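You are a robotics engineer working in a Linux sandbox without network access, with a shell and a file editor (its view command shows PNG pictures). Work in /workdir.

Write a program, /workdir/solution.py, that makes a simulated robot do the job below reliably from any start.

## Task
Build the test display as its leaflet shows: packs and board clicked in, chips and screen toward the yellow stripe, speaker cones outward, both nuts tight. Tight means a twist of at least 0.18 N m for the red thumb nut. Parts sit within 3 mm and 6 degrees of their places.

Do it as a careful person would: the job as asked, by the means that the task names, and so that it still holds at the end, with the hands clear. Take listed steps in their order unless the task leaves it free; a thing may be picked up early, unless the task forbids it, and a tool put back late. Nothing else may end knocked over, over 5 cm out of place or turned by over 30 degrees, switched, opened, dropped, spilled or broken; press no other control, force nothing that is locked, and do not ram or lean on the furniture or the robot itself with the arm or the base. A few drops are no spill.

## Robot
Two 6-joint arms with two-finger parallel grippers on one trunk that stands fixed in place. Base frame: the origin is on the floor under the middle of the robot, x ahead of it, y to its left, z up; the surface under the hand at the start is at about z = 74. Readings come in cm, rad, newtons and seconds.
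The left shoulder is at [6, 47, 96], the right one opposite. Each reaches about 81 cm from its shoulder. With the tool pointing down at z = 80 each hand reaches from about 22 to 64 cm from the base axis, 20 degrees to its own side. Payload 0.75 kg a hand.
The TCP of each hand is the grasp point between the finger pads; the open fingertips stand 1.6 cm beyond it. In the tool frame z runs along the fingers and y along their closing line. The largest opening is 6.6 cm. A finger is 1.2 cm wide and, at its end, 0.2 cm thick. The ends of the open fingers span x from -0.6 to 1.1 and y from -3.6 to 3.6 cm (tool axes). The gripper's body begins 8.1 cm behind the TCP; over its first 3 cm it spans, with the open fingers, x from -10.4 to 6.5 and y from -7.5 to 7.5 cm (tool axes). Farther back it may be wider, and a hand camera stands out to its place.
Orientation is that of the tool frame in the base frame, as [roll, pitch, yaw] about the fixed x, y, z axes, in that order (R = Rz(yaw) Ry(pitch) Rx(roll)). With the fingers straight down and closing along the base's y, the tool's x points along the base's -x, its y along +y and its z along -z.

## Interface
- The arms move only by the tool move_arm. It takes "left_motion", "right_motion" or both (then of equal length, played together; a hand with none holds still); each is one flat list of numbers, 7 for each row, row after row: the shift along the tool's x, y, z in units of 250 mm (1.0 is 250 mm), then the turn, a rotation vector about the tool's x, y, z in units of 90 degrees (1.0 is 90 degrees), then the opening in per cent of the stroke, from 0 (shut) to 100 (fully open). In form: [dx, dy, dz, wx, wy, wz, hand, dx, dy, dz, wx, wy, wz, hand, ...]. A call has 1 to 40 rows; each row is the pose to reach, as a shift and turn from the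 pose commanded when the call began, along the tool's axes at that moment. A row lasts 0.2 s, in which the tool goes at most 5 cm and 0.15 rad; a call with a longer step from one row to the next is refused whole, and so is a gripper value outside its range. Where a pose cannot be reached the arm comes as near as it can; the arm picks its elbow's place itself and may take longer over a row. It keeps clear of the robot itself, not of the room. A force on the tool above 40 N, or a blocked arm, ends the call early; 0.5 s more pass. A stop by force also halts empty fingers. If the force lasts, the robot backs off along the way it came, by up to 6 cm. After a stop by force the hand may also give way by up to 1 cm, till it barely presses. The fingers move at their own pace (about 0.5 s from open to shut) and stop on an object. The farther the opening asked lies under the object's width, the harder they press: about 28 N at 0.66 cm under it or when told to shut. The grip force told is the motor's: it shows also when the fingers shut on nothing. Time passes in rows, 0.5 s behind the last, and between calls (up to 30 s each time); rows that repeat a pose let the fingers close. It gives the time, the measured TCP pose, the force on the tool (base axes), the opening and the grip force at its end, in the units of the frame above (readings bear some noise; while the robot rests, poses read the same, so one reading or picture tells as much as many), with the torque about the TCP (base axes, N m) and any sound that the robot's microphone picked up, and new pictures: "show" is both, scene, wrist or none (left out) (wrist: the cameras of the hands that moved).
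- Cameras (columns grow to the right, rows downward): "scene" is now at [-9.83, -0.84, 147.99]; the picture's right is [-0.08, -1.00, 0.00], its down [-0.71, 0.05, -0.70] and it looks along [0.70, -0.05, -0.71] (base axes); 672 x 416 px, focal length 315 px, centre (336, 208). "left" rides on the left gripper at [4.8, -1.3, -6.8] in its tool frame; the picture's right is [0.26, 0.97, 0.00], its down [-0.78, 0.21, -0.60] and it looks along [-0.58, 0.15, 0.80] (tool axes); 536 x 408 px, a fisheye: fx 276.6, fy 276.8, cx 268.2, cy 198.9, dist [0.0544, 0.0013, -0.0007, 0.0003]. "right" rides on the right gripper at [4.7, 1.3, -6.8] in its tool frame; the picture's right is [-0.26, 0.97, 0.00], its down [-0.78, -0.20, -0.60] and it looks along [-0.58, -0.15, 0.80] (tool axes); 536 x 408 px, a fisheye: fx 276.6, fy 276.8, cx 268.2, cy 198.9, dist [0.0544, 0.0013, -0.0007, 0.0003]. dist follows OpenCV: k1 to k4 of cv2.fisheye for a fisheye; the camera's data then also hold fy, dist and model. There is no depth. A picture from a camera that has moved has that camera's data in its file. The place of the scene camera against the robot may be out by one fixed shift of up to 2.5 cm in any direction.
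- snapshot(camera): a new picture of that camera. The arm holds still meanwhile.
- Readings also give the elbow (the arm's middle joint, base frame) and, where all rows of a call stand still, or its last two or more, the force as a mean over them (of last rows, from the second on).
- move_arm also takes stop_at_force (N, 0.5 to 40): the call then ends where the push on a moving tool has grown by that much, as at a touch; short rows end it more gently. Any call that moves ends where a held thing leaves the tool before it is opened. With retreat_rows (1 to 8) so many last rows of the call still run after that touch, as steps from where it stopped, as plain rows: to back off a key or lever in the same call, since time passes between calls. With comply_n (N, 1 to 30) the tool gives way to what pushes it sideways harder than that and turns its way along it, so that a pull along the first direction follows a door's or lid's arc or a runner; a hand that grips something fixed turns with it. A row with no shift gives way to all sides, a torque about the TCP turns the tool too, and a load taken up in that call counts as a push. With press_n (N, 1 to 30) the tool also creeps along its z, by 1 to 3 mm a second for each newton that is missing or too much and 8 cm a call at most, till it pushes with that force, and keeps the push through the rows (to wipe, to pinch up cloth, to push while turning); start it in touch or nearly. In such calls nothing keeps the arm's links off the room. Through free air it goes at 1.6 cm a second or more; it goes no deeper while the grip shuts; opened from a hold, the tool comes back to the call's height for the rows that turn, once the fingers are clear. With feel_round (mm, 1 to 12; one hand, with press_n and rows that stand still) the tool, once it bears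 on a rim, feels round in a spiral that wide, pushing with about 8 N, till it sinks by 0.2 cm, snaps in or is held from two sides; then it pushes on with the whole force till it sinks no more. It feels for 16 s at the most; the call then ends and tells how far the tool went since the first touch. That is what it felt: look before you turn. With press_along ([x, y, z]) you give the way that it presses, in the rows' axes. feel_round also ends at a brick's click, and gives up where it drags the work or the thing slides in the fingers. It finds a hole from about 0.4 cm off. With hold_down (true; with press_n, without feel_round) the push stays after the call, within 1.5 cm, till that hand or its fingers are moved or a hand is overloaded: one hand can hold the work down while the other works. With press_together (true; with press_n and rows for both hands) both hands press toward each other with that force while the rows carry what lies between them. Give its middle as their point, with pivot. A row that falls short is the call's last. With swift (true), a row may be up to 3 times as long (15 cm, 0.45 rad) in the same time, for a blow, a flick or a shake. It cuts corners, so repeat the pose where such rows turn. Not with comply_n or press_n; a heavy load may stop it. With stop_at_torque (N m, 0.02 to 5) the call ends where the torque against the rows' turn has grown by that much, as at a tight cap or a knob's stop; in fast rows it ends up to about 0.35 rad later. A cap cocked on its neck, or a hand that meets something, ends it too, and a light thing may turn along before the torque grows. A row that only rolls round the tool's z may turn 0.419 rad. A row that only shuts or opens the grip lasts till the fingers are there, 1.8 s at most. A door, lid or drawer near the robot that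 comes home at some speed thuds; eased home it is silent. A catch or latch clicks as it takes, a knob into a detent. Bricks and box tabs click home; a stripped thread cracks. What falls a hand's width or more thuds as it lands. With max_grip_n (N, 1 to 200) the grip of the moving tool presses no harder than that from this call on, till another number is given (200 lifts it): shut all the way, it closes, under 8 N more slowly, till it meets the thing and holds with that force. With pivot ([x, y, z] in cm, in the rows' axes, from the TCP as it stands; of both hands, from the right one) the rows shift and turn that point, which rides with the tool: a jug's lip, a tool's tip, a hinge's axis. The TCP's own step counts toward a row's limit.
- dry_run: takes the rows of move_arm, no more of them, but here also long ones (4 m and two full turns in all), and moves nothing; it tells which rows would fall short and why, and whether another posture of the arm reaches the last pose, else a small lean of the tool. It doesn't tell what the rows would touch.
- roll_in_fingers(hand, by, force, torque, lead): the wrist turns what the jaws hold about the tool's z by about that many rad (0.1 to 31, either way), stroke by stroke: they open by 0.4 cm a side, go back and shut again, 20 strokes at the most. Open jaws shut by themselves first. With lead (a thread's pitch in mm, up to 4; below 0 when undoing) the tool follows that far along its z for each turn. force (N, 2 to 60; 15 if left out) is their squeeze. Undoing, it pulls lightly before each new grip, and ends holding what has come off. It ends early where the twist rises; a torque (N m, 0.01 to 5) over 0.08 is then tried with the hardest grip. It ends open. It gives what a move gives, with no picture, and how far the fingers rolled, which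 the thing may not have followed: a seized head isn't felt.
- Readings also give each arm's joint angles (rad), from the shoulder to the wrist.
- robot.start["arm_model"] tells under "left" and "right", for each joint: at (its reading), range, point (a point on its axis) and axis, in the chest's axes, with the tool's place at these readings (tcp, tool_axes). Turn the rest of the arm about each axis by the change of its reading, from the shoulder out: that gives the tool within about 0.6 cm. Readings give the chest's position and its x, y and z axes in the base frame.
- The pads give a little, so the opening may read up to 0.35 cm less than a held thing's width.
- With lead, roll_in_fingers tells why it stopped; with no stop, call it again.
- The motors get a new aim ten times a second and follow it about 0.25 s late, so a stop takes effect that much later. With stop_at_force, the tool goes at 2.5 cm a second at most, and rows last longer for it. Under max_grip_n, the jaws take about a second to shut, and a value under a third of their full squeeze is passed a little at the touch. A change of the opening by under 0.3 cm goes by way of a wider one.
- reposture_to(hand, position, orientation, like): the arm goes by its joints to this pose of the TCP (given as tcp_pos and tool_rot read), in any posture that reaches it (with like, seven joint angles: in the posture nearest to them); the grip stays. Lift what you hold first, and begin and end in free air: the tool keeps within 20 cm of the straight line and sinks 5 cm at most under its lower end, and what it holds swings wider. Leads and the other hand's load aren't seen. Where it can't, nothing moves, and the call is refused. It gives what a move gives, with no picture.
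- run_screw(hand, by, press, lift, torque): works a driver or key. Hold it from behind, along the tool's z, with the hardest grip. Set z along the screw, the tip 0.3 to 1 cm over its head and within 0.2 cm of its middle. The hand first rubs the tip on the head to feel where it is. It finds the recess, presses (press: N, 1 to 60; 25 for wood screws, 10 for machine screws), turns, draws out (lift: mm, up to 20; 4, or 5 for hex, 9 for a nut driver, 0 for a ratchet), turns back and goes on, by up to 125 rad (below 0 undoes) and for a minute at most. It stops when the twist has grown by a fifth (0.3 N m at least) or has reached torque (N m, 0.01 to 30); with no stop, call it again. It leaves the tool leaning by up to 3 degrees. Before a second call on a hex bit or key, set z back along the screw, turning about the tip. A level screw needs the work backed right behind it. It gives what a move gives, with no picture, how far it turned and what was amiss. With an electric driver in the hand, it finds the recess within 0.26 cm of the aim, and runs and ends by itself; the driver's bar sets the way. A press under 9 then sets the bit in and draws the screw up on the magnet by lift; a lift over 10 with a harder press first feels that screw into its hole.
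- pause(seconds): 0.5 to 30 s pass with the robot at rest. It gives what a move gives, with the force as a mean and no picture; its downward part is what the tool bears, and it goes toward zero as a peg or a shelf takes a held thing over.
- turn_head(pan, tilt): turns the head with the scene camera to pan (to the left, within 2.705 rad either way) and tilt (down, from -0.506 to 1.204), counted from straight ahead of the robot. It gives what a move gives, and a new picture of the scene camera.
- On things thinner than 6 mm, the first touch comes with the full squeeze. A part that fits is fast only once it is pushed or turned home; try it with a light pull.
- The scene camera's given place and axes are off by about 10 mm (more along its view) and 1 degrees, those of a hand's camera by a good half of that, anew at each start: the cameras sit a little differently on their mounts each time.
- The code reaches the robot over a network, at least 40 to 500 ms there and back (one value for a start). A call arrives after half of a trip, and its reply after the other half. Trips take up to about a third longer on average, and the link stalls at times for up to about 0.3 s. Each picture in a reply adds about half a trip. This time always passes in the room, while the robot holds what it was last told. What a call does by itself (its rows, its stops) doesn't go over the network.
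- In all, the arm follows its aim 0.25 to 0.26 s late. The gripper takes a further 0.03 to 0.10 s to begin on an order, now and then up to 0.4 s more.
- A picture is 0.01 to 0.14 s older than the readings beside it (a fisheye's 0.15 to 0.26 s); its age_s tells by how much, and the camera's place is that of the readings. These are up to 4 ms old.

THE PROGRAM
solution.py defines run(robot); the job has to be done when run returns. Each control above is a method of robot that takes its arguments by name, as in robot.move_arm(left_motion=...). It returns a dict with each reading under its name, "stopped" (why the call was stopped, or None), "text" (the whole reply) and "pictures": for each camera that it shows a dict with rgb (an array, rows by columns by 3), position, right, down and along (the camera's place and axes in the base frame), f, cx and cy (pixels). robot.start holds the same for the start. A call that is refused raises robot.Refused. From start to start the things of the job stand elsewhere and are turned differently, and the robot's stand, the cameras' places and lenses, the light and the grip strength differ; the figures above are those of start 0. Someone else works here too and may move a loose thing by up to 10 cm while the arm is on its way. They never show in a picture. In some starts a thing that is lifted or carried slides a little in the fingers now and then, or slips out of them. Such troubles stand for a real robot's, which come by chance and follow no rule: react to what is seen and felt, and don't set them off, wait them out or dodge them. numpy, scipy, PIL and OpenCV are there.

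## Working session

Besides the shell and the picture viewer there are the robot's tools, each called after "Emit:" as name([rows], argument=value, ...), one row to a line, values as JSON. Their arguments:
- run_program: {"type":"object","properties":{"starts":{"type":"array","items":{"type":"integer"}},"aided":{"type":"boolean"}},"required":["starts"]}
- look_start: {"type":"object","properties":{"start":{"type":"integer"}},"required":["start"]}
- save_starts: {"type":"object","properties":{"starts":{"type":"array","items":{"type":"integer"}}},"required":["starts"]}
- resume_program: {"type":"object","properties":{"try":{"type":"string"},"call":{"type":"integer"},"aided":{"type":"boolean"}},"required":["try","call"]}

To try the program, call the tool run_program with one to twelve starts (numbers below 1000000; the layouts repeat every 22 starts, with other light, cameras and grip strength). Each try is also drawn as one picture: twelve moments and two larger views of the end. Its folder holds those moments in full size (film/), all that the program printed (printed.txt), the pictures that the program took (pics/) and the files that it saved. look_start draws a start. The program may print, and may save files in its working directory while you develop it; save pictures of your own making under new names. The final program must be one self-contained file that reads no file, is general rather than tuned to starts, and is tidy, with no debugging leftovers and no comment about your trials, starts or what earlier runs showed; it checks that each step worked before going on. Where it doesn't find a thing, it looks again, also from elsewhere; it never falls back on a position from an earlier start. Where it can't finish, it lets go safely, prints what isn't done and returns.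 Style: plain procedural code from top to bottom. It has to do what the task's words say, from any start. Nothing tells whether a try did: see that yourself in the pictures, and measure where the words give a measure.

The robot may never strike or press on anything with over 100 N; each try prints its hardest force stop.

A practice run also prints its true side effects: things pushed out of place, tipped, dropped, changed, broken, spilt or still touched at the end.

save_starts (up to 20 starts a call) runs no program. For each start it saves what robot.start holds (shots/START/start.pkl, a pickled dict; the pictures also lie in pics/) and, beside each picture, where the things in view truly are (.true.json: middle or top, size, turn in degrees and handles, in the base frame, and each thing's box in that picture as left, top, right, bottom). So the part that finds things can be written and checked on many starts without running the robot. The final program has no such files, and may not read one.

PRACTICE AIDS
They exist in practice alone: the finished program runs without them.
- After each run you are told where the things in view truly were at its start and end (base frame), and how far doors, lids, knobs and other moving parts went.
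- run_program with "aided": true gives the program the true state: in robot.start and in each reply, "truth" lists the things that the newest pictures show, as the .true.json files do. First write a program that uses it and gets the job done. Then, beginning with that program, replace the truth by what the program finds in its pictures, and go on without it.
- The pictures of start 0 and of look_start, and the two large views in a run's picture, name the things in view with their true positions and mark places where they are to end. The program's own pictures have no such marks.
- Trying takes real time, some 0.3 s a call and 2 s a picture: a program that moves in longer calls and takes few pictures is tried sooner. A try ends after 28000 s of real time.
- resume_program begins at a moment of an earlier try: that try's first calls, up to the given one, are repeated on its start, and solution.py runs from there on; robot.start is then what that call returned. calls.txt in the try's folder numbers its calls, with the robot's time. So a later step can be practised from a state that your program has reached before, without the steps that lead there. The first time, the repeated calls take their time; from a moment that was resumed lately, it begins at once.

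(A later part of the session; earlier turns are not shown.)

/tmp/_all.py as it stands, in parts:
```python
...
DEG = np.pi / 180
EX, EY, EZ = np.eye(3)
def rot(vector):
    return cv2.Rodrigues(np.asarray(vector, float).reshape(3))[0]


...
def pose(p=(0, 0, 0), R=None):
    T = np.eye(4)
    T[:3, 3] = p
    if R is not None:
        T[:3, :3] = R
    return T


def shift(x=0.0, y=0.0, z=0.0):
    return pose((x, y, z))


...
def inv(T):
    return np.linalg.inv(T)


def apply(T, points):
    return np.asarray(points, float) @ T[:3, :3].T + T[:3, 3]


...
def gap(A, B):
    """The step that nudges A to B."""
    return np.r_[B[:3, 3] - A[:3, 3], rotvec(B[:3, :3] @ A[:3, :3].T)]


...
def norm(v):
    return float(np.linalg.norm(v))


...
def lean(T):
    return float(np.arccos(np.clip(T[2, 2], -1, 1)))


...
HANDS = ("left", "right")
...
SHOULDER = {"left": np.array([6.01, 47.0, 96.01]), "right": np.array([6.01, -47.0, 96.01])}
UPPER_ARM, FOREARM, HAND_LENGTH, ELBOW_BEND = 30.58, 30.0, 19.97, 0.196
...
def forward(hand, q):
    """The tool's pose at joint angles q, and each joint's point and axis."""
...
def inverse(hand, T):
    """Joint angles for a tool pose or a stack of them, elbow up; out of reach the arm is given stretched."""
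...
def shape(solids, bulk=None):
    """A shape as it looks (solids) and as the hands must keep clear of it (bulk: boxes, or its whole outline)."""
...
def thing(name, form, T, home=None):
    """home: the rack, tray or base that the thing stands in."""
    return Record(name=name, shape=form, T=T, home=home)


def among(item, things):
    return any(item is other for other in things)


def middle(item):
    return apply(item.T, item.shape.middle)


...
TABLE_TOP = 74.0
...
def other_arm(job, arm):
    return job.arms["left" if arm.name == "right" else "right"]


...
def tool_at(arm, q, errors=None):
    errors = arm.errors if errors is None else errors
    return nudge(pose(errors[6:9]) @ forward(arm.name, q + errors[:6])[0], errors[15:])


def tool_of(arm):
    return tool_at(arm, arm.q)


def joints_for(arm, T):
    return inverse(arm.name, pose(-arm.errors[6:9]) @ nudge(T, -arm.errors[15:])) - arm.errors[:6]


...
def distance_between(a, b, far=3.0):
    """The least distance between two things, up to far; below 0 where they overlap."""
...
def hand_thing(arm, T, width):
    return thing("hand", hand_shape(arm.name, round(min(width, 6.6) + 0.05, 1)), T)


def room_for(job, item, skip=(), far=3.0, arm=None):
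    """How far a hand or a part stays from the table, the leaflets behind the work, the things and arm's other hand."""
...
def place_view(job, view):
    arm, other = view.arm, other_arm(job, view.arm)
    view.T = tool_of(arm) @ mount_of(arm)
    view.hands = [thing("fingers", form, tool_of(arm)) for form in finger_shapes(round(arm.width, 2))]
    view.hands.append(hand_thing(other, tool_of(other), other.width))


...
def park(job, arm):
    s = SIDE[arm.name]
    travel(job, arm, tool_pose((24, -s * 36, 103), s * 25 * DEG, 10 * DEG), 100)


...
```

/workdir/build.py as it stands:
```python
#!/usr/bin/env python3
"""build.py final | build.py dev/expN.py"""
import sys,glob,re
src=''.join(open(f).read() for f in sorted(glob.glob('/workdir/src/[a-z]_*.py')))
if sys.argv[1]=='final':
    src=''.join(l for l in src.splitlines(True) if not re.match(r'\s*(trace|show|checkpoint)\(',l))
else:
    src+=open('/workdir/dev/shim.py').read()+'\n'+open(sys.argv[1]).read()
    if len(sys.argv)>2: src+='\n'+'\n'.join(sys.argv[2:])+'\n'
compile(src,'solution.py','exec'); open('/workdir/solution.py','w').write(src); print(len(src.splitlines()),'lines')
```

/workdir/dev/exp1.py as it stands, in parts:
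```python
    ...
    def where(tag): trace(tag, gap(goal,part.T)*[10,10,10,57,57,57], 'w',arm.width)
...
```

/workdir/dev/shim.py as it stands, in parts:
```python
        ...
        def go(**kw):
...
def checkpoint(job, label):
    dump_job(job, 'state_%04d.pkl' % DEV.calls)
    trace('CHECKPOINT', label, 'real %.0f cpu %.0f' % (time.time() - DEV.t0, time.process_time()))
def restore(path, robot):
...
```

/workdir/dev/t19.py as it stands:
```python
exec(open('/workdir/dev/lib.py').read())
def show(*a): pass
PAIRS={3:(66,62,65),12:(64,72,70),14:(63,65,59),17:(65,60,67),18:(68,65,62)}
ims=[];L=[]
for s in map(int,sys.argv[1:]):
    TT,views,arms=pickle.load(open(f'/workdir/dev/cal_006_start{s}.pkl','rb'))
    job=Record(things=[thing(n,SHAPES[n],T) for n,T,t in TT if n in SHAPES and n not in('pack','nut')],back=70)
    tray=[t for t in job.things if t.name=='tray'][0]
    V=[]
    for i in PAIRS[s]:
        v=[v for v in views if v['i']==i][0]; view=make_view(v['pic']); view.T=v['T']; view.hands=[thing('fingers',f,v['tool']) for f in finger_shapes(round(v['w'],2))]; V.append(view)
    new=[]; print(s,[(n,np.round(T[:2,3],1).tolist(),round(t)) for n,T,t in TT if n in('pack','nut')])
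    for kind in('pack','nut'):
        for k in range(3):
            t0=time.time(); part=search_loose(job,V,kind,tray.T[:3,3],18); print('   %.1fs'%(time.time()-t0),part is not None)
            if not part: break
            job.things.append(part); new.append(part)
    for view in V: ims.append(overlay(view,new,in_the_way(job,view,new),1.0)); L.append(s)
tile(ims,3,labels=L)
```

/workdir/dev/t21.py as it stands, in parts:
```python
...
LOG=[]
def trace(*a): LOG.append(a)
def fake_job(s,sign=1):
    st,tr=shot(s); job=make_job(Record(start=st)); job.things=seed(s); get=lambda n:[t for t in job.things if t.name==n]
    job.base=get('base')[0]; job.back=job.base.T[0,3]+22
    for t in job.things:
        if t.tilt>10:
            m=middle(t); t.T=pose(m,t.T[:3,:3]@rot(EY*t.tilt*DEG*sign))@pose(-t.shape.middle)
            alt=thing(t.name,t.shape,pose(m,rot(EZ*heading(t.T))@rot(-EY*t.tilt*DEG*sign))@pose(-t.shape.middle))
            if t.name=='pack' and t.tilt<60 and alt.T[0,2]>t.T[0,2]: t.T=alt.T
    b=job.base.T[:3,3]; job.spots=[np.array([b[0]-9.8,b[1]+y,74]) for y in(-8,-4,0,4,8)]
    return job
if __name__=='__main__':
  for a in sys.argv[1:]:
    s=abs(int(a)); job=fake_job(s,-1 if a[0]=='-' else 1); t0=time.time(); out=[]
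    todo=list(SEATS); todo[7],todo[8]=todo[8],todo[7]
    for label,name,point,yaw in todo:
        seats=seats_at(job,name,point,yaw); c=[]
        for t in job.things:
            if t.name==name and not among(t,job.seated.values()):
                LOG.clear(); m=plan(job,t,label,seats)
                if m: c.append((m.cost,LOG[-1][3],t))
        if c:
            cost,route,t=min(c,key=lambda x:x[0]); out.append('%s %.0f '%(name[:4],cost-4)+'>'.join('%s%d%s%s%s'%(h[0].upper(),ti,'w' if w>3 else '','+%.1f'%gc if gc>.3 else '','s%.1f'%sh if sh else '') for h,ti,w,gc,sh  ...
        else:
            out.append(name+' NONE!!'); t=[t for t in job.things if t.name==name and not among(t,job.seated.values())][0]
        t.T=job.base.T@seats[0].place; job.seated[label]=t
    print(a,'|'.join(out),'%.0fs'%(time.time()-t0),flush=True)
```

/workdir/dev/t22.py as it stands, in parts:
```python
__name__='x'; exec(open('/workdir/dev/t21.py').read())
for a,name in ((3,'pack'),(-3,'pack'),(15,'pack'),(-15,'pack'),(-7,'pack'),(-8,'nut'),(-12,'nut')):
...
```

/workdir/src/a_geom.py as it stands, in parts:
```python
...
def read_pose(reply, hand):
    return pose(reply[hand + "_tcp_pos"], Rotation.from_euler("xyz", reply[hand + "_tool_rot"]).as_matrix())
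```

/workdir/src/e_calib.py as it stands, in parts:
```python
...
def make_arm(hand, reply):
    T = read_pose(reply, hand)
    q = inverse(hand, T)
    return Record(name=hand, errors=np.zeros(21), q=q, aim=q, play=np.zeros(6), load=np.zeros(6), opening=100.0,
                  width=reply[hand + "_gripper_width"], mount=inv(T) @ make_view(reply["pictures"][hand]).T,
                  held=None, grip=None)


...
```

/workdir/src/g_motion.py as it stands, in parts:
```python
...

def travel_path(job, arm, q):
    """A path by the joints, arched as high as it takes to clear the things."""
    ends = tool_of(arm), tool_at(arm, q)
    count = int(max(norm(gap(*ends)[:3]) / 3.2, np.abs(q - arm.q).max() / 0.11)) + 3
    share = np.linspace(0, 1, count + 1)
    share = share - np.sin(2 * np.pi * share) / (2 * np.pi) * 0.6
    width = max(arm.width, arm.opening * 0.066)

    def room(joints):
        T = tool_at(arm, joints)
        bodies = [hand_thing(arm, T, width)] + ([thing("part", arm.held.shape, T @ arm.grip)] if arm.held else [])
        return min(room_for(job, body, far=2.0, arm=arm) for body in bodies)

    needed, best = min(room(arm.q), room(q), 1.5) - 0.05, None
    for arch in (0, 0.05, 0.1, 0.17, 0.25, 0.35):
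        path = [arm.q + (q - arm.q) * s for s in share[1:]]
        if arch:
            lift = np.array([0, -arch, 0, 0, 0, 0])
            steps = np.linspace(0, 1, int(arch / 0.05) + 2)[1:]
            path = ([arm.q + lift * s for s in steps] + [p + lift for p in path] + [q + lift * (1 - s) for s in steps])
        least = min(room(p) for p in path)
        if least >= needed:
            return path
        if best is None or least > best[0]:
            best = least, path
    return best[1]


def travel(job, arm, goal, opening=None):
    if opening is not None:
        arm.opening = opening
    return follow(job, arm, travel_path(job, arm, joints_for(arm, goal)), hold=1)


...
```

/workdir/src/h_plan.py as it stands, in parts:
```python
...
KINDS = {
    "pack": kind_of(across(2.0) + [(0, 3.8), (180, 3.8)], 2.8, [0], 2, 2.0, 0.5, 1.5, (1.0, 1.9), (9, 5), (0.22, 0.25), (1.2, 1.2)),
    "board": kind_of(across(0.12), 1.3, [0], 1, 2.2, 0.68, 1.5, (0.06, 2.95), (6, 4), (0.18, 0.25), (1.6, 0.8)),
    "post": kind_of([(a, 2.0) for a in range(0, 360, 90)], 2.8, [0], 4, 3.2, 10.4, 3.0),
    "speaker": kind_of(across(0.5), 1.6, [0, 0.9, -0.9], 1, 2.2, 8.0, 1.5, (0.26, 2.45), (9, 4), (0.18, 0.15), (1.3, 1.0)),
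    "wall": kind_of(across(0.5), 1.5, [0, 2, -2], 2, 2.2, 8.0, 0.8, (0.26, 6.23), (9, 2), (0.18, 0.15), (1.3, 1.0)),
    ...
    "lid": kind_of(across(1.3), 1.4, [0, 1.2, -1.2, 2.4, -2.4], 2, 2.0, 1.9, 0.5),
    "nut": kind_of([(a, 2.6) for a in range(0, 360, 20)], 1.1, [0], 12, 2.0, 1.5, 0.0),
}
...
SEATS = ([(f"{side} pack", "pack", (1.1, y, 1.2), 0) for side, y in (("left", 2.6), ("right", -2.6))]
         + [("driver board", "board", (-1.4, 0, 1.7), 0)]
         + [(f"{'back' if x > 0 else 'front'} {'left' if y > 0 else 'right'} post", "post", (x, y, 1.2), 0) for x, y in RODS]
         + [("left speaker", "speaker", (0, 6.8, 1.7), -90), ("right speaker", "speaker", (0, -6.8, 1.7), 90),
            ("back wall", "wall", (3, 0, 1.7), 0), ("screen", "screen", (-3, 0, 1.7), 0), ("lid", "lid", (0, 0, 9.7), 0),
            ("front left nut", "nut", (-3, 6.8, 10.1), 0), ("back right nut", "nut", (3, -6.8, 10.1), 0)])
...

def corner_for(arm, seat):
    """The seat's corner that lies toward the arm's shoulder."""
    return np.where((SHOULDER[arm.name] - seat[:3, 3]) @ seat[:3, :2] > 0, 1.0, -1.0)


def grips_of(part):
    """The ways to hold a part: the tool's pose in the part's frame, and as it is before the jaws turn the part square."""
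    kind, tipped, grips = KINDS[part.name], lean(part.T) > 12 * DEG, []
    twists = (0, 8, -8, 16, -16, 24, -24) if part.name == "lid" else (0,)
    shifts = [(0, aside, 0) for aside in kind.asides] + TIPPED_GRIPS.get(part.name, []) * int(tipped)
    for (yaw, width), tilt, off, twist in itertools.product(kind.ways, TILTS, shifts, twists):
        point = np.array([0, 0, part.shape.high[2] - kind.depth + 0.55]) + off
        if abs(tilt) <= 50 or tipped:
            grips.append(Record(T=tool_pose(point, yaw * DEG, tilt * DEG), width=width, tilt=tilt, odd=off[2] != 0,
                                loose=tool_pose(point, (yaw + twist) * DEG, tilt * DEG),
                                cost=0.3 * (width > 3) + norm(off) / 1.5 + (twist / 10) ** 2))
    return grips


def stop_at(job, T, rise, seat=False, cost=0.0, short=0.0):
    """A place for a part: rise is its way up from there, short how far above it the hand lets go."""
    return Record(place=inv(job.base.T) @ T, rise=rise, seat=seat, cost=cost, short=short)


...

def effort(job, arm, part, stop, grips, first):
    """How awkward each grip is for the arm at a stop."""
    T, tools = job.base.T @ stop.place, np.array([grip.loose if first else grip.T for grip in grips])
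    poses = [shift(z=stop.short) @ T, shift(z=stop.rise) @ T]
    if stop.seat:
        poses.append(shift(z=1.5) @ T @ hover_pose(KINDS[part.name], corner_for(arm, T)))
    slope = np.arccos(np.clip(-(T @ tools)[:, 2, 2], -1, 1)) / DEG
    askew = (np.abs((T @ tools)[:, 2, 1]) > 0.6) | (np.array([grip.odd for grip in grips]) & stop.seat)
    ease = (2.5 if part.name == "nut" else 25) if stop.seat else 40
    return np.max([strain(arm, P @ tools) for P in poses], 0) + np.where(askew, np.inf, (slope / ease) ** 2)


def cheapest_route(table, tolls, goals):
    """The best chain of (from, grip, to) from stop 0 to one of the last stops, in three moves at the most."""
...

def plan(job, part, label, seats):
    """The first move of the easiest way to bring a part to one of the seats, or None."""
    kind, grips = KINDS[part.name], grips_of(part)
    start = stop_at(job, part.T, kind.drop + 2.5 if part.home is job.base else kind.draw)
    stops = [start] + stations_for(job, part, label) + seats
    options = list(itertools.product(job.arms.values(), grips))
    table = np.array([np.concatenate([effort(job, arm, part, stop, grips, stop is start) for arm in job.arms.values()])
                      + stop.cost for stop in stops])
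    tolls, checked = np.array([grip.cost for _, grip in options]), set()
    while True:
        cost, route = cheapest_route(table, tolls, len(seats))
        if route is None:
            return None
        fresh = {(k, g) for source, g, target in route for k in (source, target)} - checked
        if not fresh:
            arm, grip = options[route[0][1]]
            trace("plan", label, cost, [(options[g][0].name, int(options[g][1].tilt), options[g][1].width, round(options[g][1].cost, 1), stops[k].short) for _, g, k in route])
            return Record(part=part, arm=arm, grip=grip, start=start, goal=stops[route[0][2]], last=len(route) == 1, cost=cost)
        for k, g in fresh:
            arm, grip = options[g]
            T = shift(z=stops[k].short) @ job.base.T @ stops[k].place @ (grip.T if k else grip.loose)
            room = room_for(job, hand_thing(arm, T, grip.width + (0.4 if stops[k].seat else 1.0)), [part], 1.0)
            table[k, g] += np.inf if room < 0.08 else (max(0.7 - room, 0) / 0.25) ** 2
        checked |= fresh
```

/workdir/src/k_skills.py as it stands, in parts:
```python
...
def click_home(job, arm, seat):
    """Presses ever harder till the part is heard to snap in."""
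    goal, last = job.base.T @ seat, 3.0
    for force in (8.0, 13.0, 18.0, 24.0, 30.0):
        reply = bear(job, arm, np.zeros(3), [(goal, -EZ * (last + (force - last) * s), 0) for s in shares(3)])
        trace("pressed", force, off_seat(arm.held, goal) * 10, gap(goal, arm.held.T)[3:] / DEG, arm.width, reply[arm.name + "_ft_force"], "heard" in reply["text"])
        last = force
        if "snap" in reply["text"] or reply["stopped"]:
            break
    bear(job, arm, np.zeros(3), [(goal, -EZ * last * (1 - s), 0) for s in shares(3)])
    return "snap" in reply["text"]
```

```bash
cd /workdir && python3 - <<'E'
s=open('src/h_plan.py').read()
s=s.replace('''[("left speaker", "speaker", (0, 6.8, 1.7), -90), ("right speaker", "speaker", (0, -6.8, 1.7), 90),''','''[("right speaker", "speaker", (0, -6.8, 1.7), 90), ("left speaker", "speaker", (0, 6.8, 1.7), -90),''')
a=s.index('def corner_for'); b=s.index('def grips_of')
s=s[:a]+'''def corner_for(job, arm, stop):
    """The seat's corner that lies toward the arm's shoulder, or toward the only post that guides the part."""
    T = job.base.T @ stop.place
    corner = np.where((SHOULDER[arm.name] - T[:3, 3]) @ T[:3, :2] > 0, 1.0, -1.0)
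    return np.array([corner[0], stop.guide or corner[1]])


'''+s[b:]
a=s.index('def stop_at'); b=s.index('def effort')
s=s[:a]+'''def stop_at(job, T, rise, seat=False, cost=0.0, short=0.0, guide=0):
    """A place for a part: rise is its way up from there, short how far above it the hand lets go."""
    return Record(place=inv(job.base.T) @ T, rise=rise, seat=seat, cost=cost, short=short, guide=guide)


def seats_at(job, name, point, yaw, guide=0):
    kind = KINDS[name]
    shorts = (0, 0.6, 1.2) if kind.drop > 5 and kind.foot is not None else (0,)
    turns = np.arange(kind.turns) * 2 * np.pi / kind.turns
    return [stop_at(job, job.base.T @ pose(point, rot(EZ * (yaw * DEG + a))), kind.drop + 1, True, short * 3 + 3 * abs(guide), short, guide)
            for a in turns for short in shorts]


def stations_for(job, part, label=None):
    """Where a part can wait for another grip: a speaker in the posts' free slots, what stands well on the bare table."""
    stops = []
    if part.name == "speaker":
        for other, name, point, yaw in SEATS:
            if name == "speaker" and other not in job.seated:
                stops += seats_at(job, name, point, yaw + 180) + seats_at(job, name, point, yaw) * (other != label)
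        stops += [stop for side in (1, -1) for stop in seats_at(job, "speaker", (-3, side * 3.8, 1.7), 0, side)]
    if part.name in ("pack", "post", "nut"):
        tips = [0, -np.sign(part.T[2, 0]) * 90] if part.name == "pack" and lean(part.T) > 55 * DEG else [0]
        for spot, yaw, tip in itertools.product(job.spots, range(0, 360, 20), tips):
            R = rot(EZ * yaw * DEG) @ rot(EY * tip * DEG)
            height = -((part.shape.outline - part.shape.middle) @ R[2]).min()
            stops.append(stop_at(job, pose(np.r_[spot[:2], TABLE_TOP + height], R) @ pose(-part.shape.middle), 2.0))
    return stops


'''+s[b:]
s=s.replace("corner_for(arm, T)","corner_for(job, arm, stop)")
a=s.index('def plan(')
s=s[:a]+'''def crowding(job, part, stop, arm, tool, width):
    """The cost of the tightest spot for the opened hand at a stop."""
    hand = hand_thing(arm, shift(z=stop.short) @ job.base.T @ stop.place @ tool, width + (0.4 if stop.seat else 0.7))
    room = room_for(job, hand, [part], 1.0)
    return np.inf if room < 0.08 else (max(0.7 - room, 0) / 0.25) ** 2


def is_free(job, part, stop):
    return stop.seat or room_for(job, thing(part.name, part.shape, shift(z=1.3) @ job.base.T @ stop.place), [part], 1.5) > 1.2


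def plan(job, part, stations, goals):
    """The first move of the easiest way to bring a part to one of the goals, or None."""
    kind, grips = KINDS[part.name], grips_of(part)
    start = stop_at(job, part.T, kind.drop + 2.5 if part.home is job.base else kind.draw)
    stops, options = [start, *stations, *goals], list(itertools.product(job.arms.values(), grips))
    table = np.array([np.concatenate([effort(job, arm, part, stop, grips, stop is start) for arm in job.arms.values()])
                      + (stop.cost if stop is start or is_free(job, part, stop) else np.inf) for stop in stops])
    tolls, checked = np.array([grip.cost for _, grip in options]), set()
    while True:
        cost, route = cheapest_route(table, tolls, len(goals))
        if route is None:
            return None
        fresh = {(k, g) for source, g, target in route for k in (source, target)} - checked
        if not fresh:
            arm, grip = options[route[0][1]]
            trace("plan", part.name, cost, [(options[g][0].name, int(options[g][1].tilt), options[g][1].width, round(options[g][1].cost, 1), stops[k].short) for _, g, k in route])
            return Record(part=part, arm=arm, grip=grip, start=start, goal=stops[route[0][2]], last=len(route) == 1, cost=cost)
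        for k, g in fresh:
            arm, grip = options[g]
            table[k, g] += crowding(job, part, stops[k], arm, grip.T if k else grip.loose, grip.width)
        checked |= fresh


def next_move(job, label, name, point, yaw):
    """The next move toward filling a seat; where no part can be gripped, one that clears a neighbour out of the way."""
    def best_move():
        moves = [plan(job, part, stations_for(job, part, label), seats_at(job, name, point, yaw)) for part in parts]
        return min(filter(None, moves), key=lambda move: move.cost, default=None)

    things = job.things
    loose = [t for t in things if t.name in KINDS and not among(t, job.seated.values())]
    parts = [t for t in loose if t.name == name]
    move = best_move()
    for other in [t for t in loose if t.name in ("nut", "post") and any(0 < norm(middle(t) - middle(p)) < 12 for p in parts)]:
        if move:
            break
        job.things = [t for t in things if t is not other]
        helps = best_move()
        job.things = things
        if helps:
            stations = stations_for(job, other)
            for stop in stations:
                stop.cost = -norm(stop.place[:2, 3] - helps.goal.place[:2, 3]) / 2
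            move = plan(job, other, [], stations)
            move = move and Record(**{**vars(move), "last": False})
    return move
'''
s=s.replace('range(0, 360, 20)], 1.1, [0], 12,','range(0, 360, 20)], 1.1, [0], 1,')
open('src/h_plan.py','w').write(s)

s=open('dev/t21.py').read()
s=s[:s.index("if __name__")].replace("(-8,-4,0,4,8)","(-12,-8,-4,0,4,8,12)")+'''if __name__=='__main__':
  for a in sys.argv[1:]:
    s=abs(int(a)); job=fake_job(s,-1 if a[0]=='-' else 1); t0=time.time(); out=[]
    for label,name,point,yaw in SEATS:
        o=name[:4]+' '
        for k in range(6):
            m=next_move(job,label,name,point,yaw)
            if not m: o+='NONE!!'; t=[t for t in job.things if t.name==name and not among(t,job.seated.values())][0]; t.T=job.base.T@pose(point,rot(EZ*yaw*DEG)); break
            t=m.part; g=m.grip; t.T=job.base.T@m.goal.place; t.home=job.base if m.goal.seat else None
            o+='%s%s%d%s%s%s%s'%('' if t.name==name else '['+t.name+']',m.arm.name[0].upper(),g.tilt,'w' if g.width>3 else '','+%.1f'%g.cost if g.cost>.3 else '','s%.1f'%m.goal.short if m.goal.short else '','g' if m.goal.guide else '')
            if m.last: o+='(%.0f)'%(m.cost-4); break
            o+='>'
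        out.append(o); job.seated[label]=t
    print(a,'|'.join(out),'%.0fs'%(time.time()-t0),flush=True)
'''
open('dev/t21.py','w').write(s)
E
(python3 dev/t21.py 1 3 -3 -5 7 -7 -8 12  > /tmp/a.txt 2>&1 &  python3 dev/t21.py -12 -13 15 -15 16 17 18 > /tmp/b.txt 2>&1; wait); cat /tmp/a.txt /tmp/b.txt | sed 's/|boar.*post [RL0-9>()-]*|spea/|..spea/'
```

```text
1 pack R21(1)|pack R0(1)|..spea L35+0.6(8)|spea L0(0)|wall L-21(2)|scre L7(1)|lid R35(3)|nut R-14>L0(5)|nut R0(4) 76s
3 pack R0(0)|pack [nut]R0>R90w+1.0>R50w>R0(0)|..spea L21>R14(1)|spea L21(4)|wall L-42(6)|scre L28(5)|lid R14(1)|nut R0(3)|nut R0(4) 17s
-3 pack R0(0)|pack [nut]R0>R-90w+2.4>R50w>R0(0)|..spea L21>R14(1)|spea L21(4)|wall L-42(6)|scre L28(5)|lid R14(1)|nut R0(3)|nut R0(4) 13s
-5 pack R-14(1)|pack R0w>R0(1)|..spea L35+0.6(8)|spea L0(0)|wall L-21(2)|scre L7(1)|lid L35+1.4(5)|nut R-42>L0(3)|nut R0(4) 46s
7 pack R0w>L0(0)|pack R-90w>L50w>R0(1)|..spea L35+0.6(8)|spea L0(0)|wall L-21(2)|scre L7(1)|lid R-28(3)|nut R-14>L0(5)|nut R0(4) 69s
-7 pack R0w>L0(0)|pack R90w>L50w>R0(1)|..spea L35+0.6(8)|spea L0(0)|wall L-21(2)|scre L7(1)|lid R-28(3)|nut R-14>L0(5)|nut R0(4) 65s
-8 pack R-14(1)|pack R0w>R0(1)|..spea L35+0.6(8)|spea L0(0)|wall L-21(2)|scre L7(1)|lid L21+2.2(4)|nut R-21>L0(5)|nut R0(4) 52s
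12 pack R7(0)|pack R58w>R0(0)|..spea L21(5)|spea L0(0)|wall L-14(2)|scre L0(0)|lid L21(1)|nut R21>L0(3)|nut R0(4) 44s
-12 pack R7(0)|pack R-58w+1.0>R0(0)|..spea L21(5)|spea L0(0)|wall L-14(2)|scre L0(0)|lid L21(1)|nut R28>L0(4)|nut R0(4) 36s
-13 pack R0(0)|pack R58w+1.2>R0(0)|..spea L0>R14(1)|spea L0(0)|wall L-21(3)|scre L14(1)|lid R21(1)|nut R0(4)|nut R0(4) 6s
15 pack R-14(1)|pack [post]R14>R-58w>R0(1)|..spea L35+0.6(8)|spea L0(0)|wall L-21(2)|scre L7(1)|lid L35+1.6(5)|nut R-14>L0(5)|nut R0(4) 41s
-15 pack R-14(1)|pack [post]R14>R75w>R0(1)|..spea L35+0.6(8)|spea L0(0)|wall L-21(2)|scre L7(1)|lid L35+1.6(5)|nut R-14>L0(5)|nut R0(4) 52s
16 pack R7(0)|pack R0w>R0(0)|..spea L35+0.6>R14(2)|spea L-28+0.6g>R14(3)|wall L-42+1.3s0.6(10)|scre R28+1.3(5)|lid R28(3)|nut R0(6)|nut R0(4) 5s
17 pack R21w>R0(0)|pack R58w>R0(0)|..spea R-28+0.6(5)|spea L21(4)|wall L-42(6)|scre R21(2)|lid R14(1)|nut R0(4)|nut R0(4) 6s
18 pack R0(0)|pack R75w+1.0>R0(0)|..spea R14(2)|spea R-35s1.2(8)|wall L-42(6)|scre R7(1)|lid R0(0)|nut R0(4)|nut R0(5) 7s
```

```bash
cd /workdir && python3 - <<'E'
s=open('src/h_plan.py').read()
a=s.index('def crowding'); b=s.index('def is_free')
s=s[:a]+'''def crowding(job, part, stop, arm, tool, width):
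    """The cost of the tightest spot for the opened hand at a stop; what the part rests on only has to be cleared."""
    T = shift(z=stop.short) @ job.base.T @ stop.place
    hand = hand_thing(arm, T @ tool, width + (0.4 if stop.seat else 0.7))
    over = apply(hand.T, hand.shape.outline)[:, 2].min() - apply(T, part.shape.outline)[:, 2].min()
    hand.T = shift(z=np.clip(0.7 - over, 0, 0.4)) @ hand.T
    room = min(room_for(job, hand, [part], 0.7), over + 0.3 * (over > 0.1))
    return np.inf if room < 0.08 else ((0.7 - room) / 0.25) ** 2


'''+s[b:]
open('src/h_plan.py','w').write(s)
E
python3 -m cProfile -s tottime dev/t21.py 1 2>&1 | head -20
```

```text
1 pack R21(1)|pack R0(1)|boar L7(1)|post R0>L7(0)|post R7(0)|post R28(2)|post R0(0)|spea L35+0.6(8)|spea L0(0)|wall L-21(2)|scre L7(1)|lid R35(3)|nut R-7>L0(3)|nut R0(0) 11s
         5166026 function calls (5151383 primitive calls) in 11.646 seconds

   Ordered by: internal time

   ncalls  tottime  percall  cumtime  percall filename:lineno(function)
    11968    1.980    0.000    2.203    0.000 _all.py:117(inverse)
   247412    1.656    0.000    1.656    0.000 {method 'reduce' of 'numpy.ufunc' objects}
   170235    0.934    0.000    0.973    0.000 _all.py:46(apply)
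    40114    0.741    0.000    1.366    0.000 _all.py:758(within)
    86306    0.551    0.000    1.520    0.000 _all.py:770(<genexpr>)
    11966    0.502    0.000    2.798    0.000 _all.py:794(strain)
     5856    0.374    0.000    3.521    0.001 _all.py:1050(effort)
    61936    0.357    0.000    5.383    0.000 _all.py:762(distance_between)
    43053    0.288    0.000    0.636    0.000 _linalg.py:557(inv)
      520    0.273    0.001    0.504    0.001 _all.py:1062(cheapest_route)
    93060    0.232    0.000    0.232    0.000 {built-in method numpy.array}
    73413    0.220    0.000    0.403    0.000 _linalg.py:2623(norm)
     3871    0.187    0.000    5.825    0.002 _all.py:780(room_for)
    21424    0.154    0.000    0.154    0.000 {Rodrigues}
```

```bash
cd /workdir && cat > dev/fake.py <<'E'
"""kinematic dry run: fake.py layouts..."""
__name__='x'; exec(open('/workdir/dev/t21.py').read())
def show(*a): pass
def checkpoint(*a): pass
def Corner(*a): pass
def trailing(q,play): return np.zeros(6)
STIFFNESS=STIFFNESS*1e4
G=Record(job=None,move=None,rows=0,calls=0,pics=0,worst={})
def measure(job,view,item,least=0): return True
def take_view(job,arm):
    G.pics+=1; view=Record(**vars(arm.lens),arm=arm); place_view(job,view)
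    return view
_take=take
def take(job,move): G.move=move; return _take(job,move)
def fake_robot(job):
    T={h:forward(h,a.q)[0] for h,a in job.arms.items()}; W={h:6.59 for h in HANDS}
    def reply():
        r=dict(stopped=None,text='heard: snap')
        for h in HANDS:
            r[h+'_tcp_pos']=T[h][:3,3]; r[h+'_tool_rot']=Rotation.from_matrix(T[h][:3,:3]).as_euler('xyz'); r[h+'_gripper_width']=W[h]; r[h+'_ft_force']=np.zeros(3); r[h+'_torque']=np.zeros(3)
        return r
    def move_arm(**kw):
        G.calls+=1
        for h in HANDS:
            if h+'_motion' in kw:
                rows=np.reshape(kw[h+'_motion'],(-1,7)); assert len(rows)<=40; T0=T[h]; arm=job.arms[h]; G.rows+=len(rows)
                for k,r in enumerate(rows):
                    N=T0@pose(r[:3]*25,rot(r[3:6]*np.pi/2)); g=gap(T[h],N); assert norm(g[:3])<=5 and norm(g[3:])<=.15,g; assert 0<=r[6]<=100
                    T[h]=forward(h,inverse(h,N))[0]; W[h]=r[6]*.066 if r[6] else G.move.grip.width-.08
                    if norm(gap(T[h],N)[:3])>.05: note('reach',-norm(gap(T[h],N)[:3]))
                    if k%2==0 and norm(g[:3])>.75:
                        note('hand',room_for(job,hand_thing(arm,T[h],W[h]),[G.move.part] if G.move else [],arm=arm))
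                        if arm.held and norm(g[:2])>.7: note('part',room_for(job,thing('part',arm.held.shape,T[h]@arm.grip),arm=arm))
        return reply()
    return Record(move_arm=move_arm,roll_in_fingers=lambda **k:reply(),pause=lambda **k:reply())
def note(k,v):
    import inspect as I
    if v<G.worst.get(k,(9,))[0]: G.worst[k]=(round(float(v),2),G.move and G.move.part.name,[f.function for f in I.stack()[4:8]])
for a in sys.argv[1:]:
    job=fake_job(abs(int(a)),-1 if a[0]=='-' else 1); job.robot=fake_robot(job); G.rows=G.calls=G.pics=0; G.worst={}; G.move=None; t0=time.time(); LOG.clear()
    for arm in job.arms.values(): park(job,arm)
    G.worst={}
    build(job)
    print(a,len(job.seated),'calls',G.calls,'pics',G.pics,'sim %.0f'%(G.rows*.2+G.calls*.8+G.pics*.5),'cpu %.0f'%(time.time()-t0),G.worst,[l for l in LOG if l[0]=='TROUBLE'],flush=True)
E
(python3 dev/fake.py 11 > /tmp/a.txt 2>&1 &  python3 dev/fake.py 1 > /tmp/b.txt 2>&1; wait); cat /tmp/a.txt /tmp/b.txt | cut -c1-900
```

```text
11 14 calls 260 pics 90 sim 752 cpu 14 {'hand': (1.21, 'pack', ['travel', 'bring', 'put_in', 'carry_out']), 'part': (0.71, 'speaker', ['travel', 'bring', 'put_in', 'carry_out'])} []
1 14 calls 270 pics 96 sim 783 cpu 20 {'hand': (-0.39, 'nut', ['travel', 'take', 'take', 'carry_out']), 'part': (1.02, 'speaker', ['travel', 'bring', 'put_in', 'carry_out'])} []
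```

```bash
cd /workdir && python3 - <<'E'
s=open('dev/fake.py').read()
s=s.replace("note('hand',room_for(job,hand_thing(arm,T[h],W[h]),[G.move.part] if G.move else [],arm=arm))","H=hand_thing(arm,T[h],W[h]); v=room_for(job,H,[G.move.part] if G.move else [],arm=arm); note('hand',v,job,H,arm,k,len(rows))")
s=s.replace("def note(k,v):","def note(k,v,job=None,H=None,arm=None,*more):")
s=s.replace("[f.function for f in I.stack()[4:8]])","[f.function for f in I.stack()[4:7]],job and (min((round(distance_between(H,t),2),t.name) for t in job.things+[hand_thing(other_arm(job,arm),tool_of(other_arm(job,arm)),6.6)]),arm.name,H.T[:3,3],more))")
open('dev/fake.py','w').write(s)
E
(python3 dev/fake.py 1 3 0 4 > /tmp/a.txt 2>&1 &  python3 dev/fake.py 14 16 17 18 20 > /tmp/b.txt 2>&1; wait); cat /tmp/a.txt /tmp/b.txt | sed 's/np.float64//g; s/array//g'| cut -c1-900
```

```text
1 14 calls 270 pics 96 sim 783 cpu 19 {'hand': (-0.39, 'nut', ['travel', 'take', 'take'], (((-0.39), 'lid'), 'left', ([30.47,  0.53, 80.09]), (6, 9))), 'part': (1.02, 'speaker', ['travel', 'bring', 'put_in'], None)} []
3 14 calls 305 pics 108 sim 910 cpu 21 {'hand': (-0.04, 'nut', ['travel', 'bring', 'carry_out'], ((-0.04, 'base'), 'right', ([ 39.45, -15.47,  86.66]), (12, 37))), 'part': (0.46, 'nut', ['travel', 'bring', 'carry_out'], None)} []
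0 14 calls 300 pics 108 sim 862 cpu 17 {'hand': (0.26, 'nut', ['travel', 'park', 'take'], (((0.26), 'lid'), 'right', ([30.94,  2.04, 81.7 ]), (0, 25))), 'part': (0.52, 'screen', ['travel', 'bring', 'put_in'], None)} []
4 14 calls 312 pics 114 sim 887 cpu 22 {'hand': (0.55, 'nut', ['travel', 'bring', 'put_in'], (((0.55), 'lid'), 'left', ([35.75,  0.82, 80.08]), (0, 29))), 'part': (1.01, 'pack', ['travel', 'bring', 'put_in'], None)} []
14 14 calls 285 pics 102 sim 812 cpu 18 {'hand': (0.16, 'nut', ['travel', 'park', 'take'], (((0.16), 'lid'), 'right', ([26.03, -2.98, 81.69]), (0, 23))), 'part': (1.16, 'pack', ['travel', 'bring', 'put_in'], None)} []
16 14 calls 280 pics 96 sim 814 cpu 14 {'hand': (1.21, 'pack', ['travel', 'bring', 'put_in'], (((1.21), 'base'), 'right', ([ 45.96, -12.  ,  83.41]), (20, 22))), 'part': (1.41, 'speaker', ['travel', 'bring', 'put_in'], None)} []
17 14 calls 270 pics 96 sim 802 cpu 15 {'hand': (0.89, 'pack', ['travel', 'bring', 'carry_out'], ((-0.11, 'pack'), 'right', ([ 52.5 , -25.18,  83.98]), (0, 23))), 'part': (0.82, 'screen', ['travel', 'bring', 'put_in'], None)} []
18 14 calls 258 pics 90 sim 767 cpu 16 {'hand': (1.71, 'board', ['travel', 'bring', 'put_in'], (((1.71), 'pack'), 'right', ([ 33.57, -14.65,  85.34]), (26, 28))), 'part': (1.45, 'post', ['travel', 'bring', 'put_in'], None)} []
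20 14 calls 261 pics 90 sim 756 cpu 17 {'hand': (1.63, 'wall', ['travel', 'look_at', 'spot_part'], (((1.63), 'base'), 'left', ([41.31,  4.99, 88.55]), (4, 29))), 'part': (0.71, 'speaker', ['travel', 'bring', 'put_in'], None)} []
```

```bash
cd /workdir && python3 - <<'E'
s=open('src/g_motion.py').read()
a=s.index('def travel_path'); b=s.index('def travel(job')
s=s[:a]+'''def climb(arm, q, height):
    """Joint positions that raise the tool straight up, or by the shoulder alone where the arm gets too long."""
    path, steps = [q], int(np.ceil(height / 2.5))
    for _ in range(steps):
        higher = joints_for(arm, shift(z=height / steps) @ tool_at(arm, path[-1]))
        path.append(higher if higher[2] - ELBOW_BEND > 0.3 and higher[4] > 0.3 else path[-1] - np.eye(6)[1] * height / steps / 60)
    return path


def travel_path(job, arm, q):
    """A path by the joints, begun and ended as high up as it takes to clear the things."""
    def room(joints):
        T = tool_at(arm, joints)
        bodies = [hand_thing(arm, T, width)] + ([thing("part", arm.held.shape, T @ arm.grip)] if arm.held else [])
        return min(room_for(job, body, far=2.0, arm=arm) for body in bodies)

    width, best = max(arm.width, arm.opening * 0.066), (-np.inf, None)
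    needed = min(room(arm.q), room(q), 1.8) - 0.05
    for level, least in ((0, 0), (85, 1), (89, 2), (93, 3), (97, 5), (101, 8), (106, 12)):
        up, down = (climb(arm, end, max(level - tool_at(arm, end)[2, 3], least)) for end in (arm.q, q))
        span = gap(tool_at(arm, up[-1]), tool_at(arm, down[-1]))
        share = np.linspace(0, 1, int(max(norm(span[:3]) / 3.2, np.abs(down[-1] - up[-1]).max() / 0.11)) + 4)
        across_top = [up[-1] + (down[-1] - up[-1]) * s for s in share - np.sin(2 * np.pi * share) / (2 * np.pi) * 0.6]
        spare = min(map(room, across_top))
        best = max(best, (spare, up[1:] + across_top + down[-2::-1]), key=lambda b: b[0])
        if spare >= (1.75 if least else needed) and (least or needed > 1.2 or norm(span[:3]) < 3):
            break
    return best[1]


'''+s[b:]
open('src/g_motion.py','w').write(s)
s=open('src/j_find.py').read()
s=s.replace("(-9.8, y, 0)","(-10.6, y, 0)")
open('src/j_find.py','w').write(s)
E
sed -i 's/b\[0\]-9.8/b[0]-10.6/' dev/t21.py
(python3 dev/fake.py 1 3 0  > /tmp/a.txt 2>&1 &  python3 dev/fake.py 14 17 4 > /tmp/b.txt 2>&1; wait); cat /tmp/a.txt /tmp/b.txt | sed 's/np.float64//g; s/array//g'| cut -c1-900; python3 build.py dev/exp5.py
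```

```text
1 14 calls 269 pics 96 sim 793 cpu 18 {'hand': (0.34, 'pack', ['travel', 'bring', 'put_in'], (((0.34), 'base'), 'right', ([40.95,  2.82, 83.43]), (18, 20))), 'part': (1.81, 'nut', ['travel', 'bring', 'carry_out'], None)} []
3 14 calls 304 pics 108 sim 921 cpu 21 {'hand': (1.2, 'pack', ['travel', 'bring', 'carry_out'], ((0.45, 'pack'), 'right', ([ 34.13, -22.95,  80.92]), (0, 30))), 'part': (1.93, 'wall', ['travel', 'bring', 'put_in'], None)} []
0 14 calls 300 pics 108 sim 878 cpu 17 {'hand': (1.49, 'nut', ['travel', 'bring', 'carry_out'], (((1.49), 'lid'), 'right', ([29.56,  2.79, 79.01]), (28, 30))), 'part': (1.86, 'pack', ['travel', 'bring', 'carry_out'], None)} []
14 14 calls 285 pics 102 sim 835 cpu 18 {'hand': (0.34, 'pack', ['travel', 'bring', 'put_in'], (((0.34), 'base'), 'right', ([35.95,  7.82, 83.43]), (18, 20))), 'part': (1.95, 'pack', ['travel', 'bring', 'put_in'], None)} []
17 14 calls 270 pics 96 sim 812 cpu 16 {'hand': (1.1, 'pack', ['travel', 'bring', 'carry_out'], ((-0.0, 'pack'), 'right', ([ 51.99, -25.4 ,  84.05]), (0, 25))), 'part': (1.83, 'wall', ['travel', 'bring', 'put_in'], None)} []
4 14 calls 312 pics 114 sim 911 cpu 19 {'hand': (1.18, 'pack', ['travel', 'bring', 'put_in'], (((1.18), 'base'), 'left', ([45.95,  3.05, 83.44]), (24, 26))), 'part': (1.96, 'wall', ['travel', 'bring', 'put_in'], None)} []
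1911 lines
```

```bash
cd /workdir && python3 build.py dev/exp5.py
```

```text
1911 lines
```

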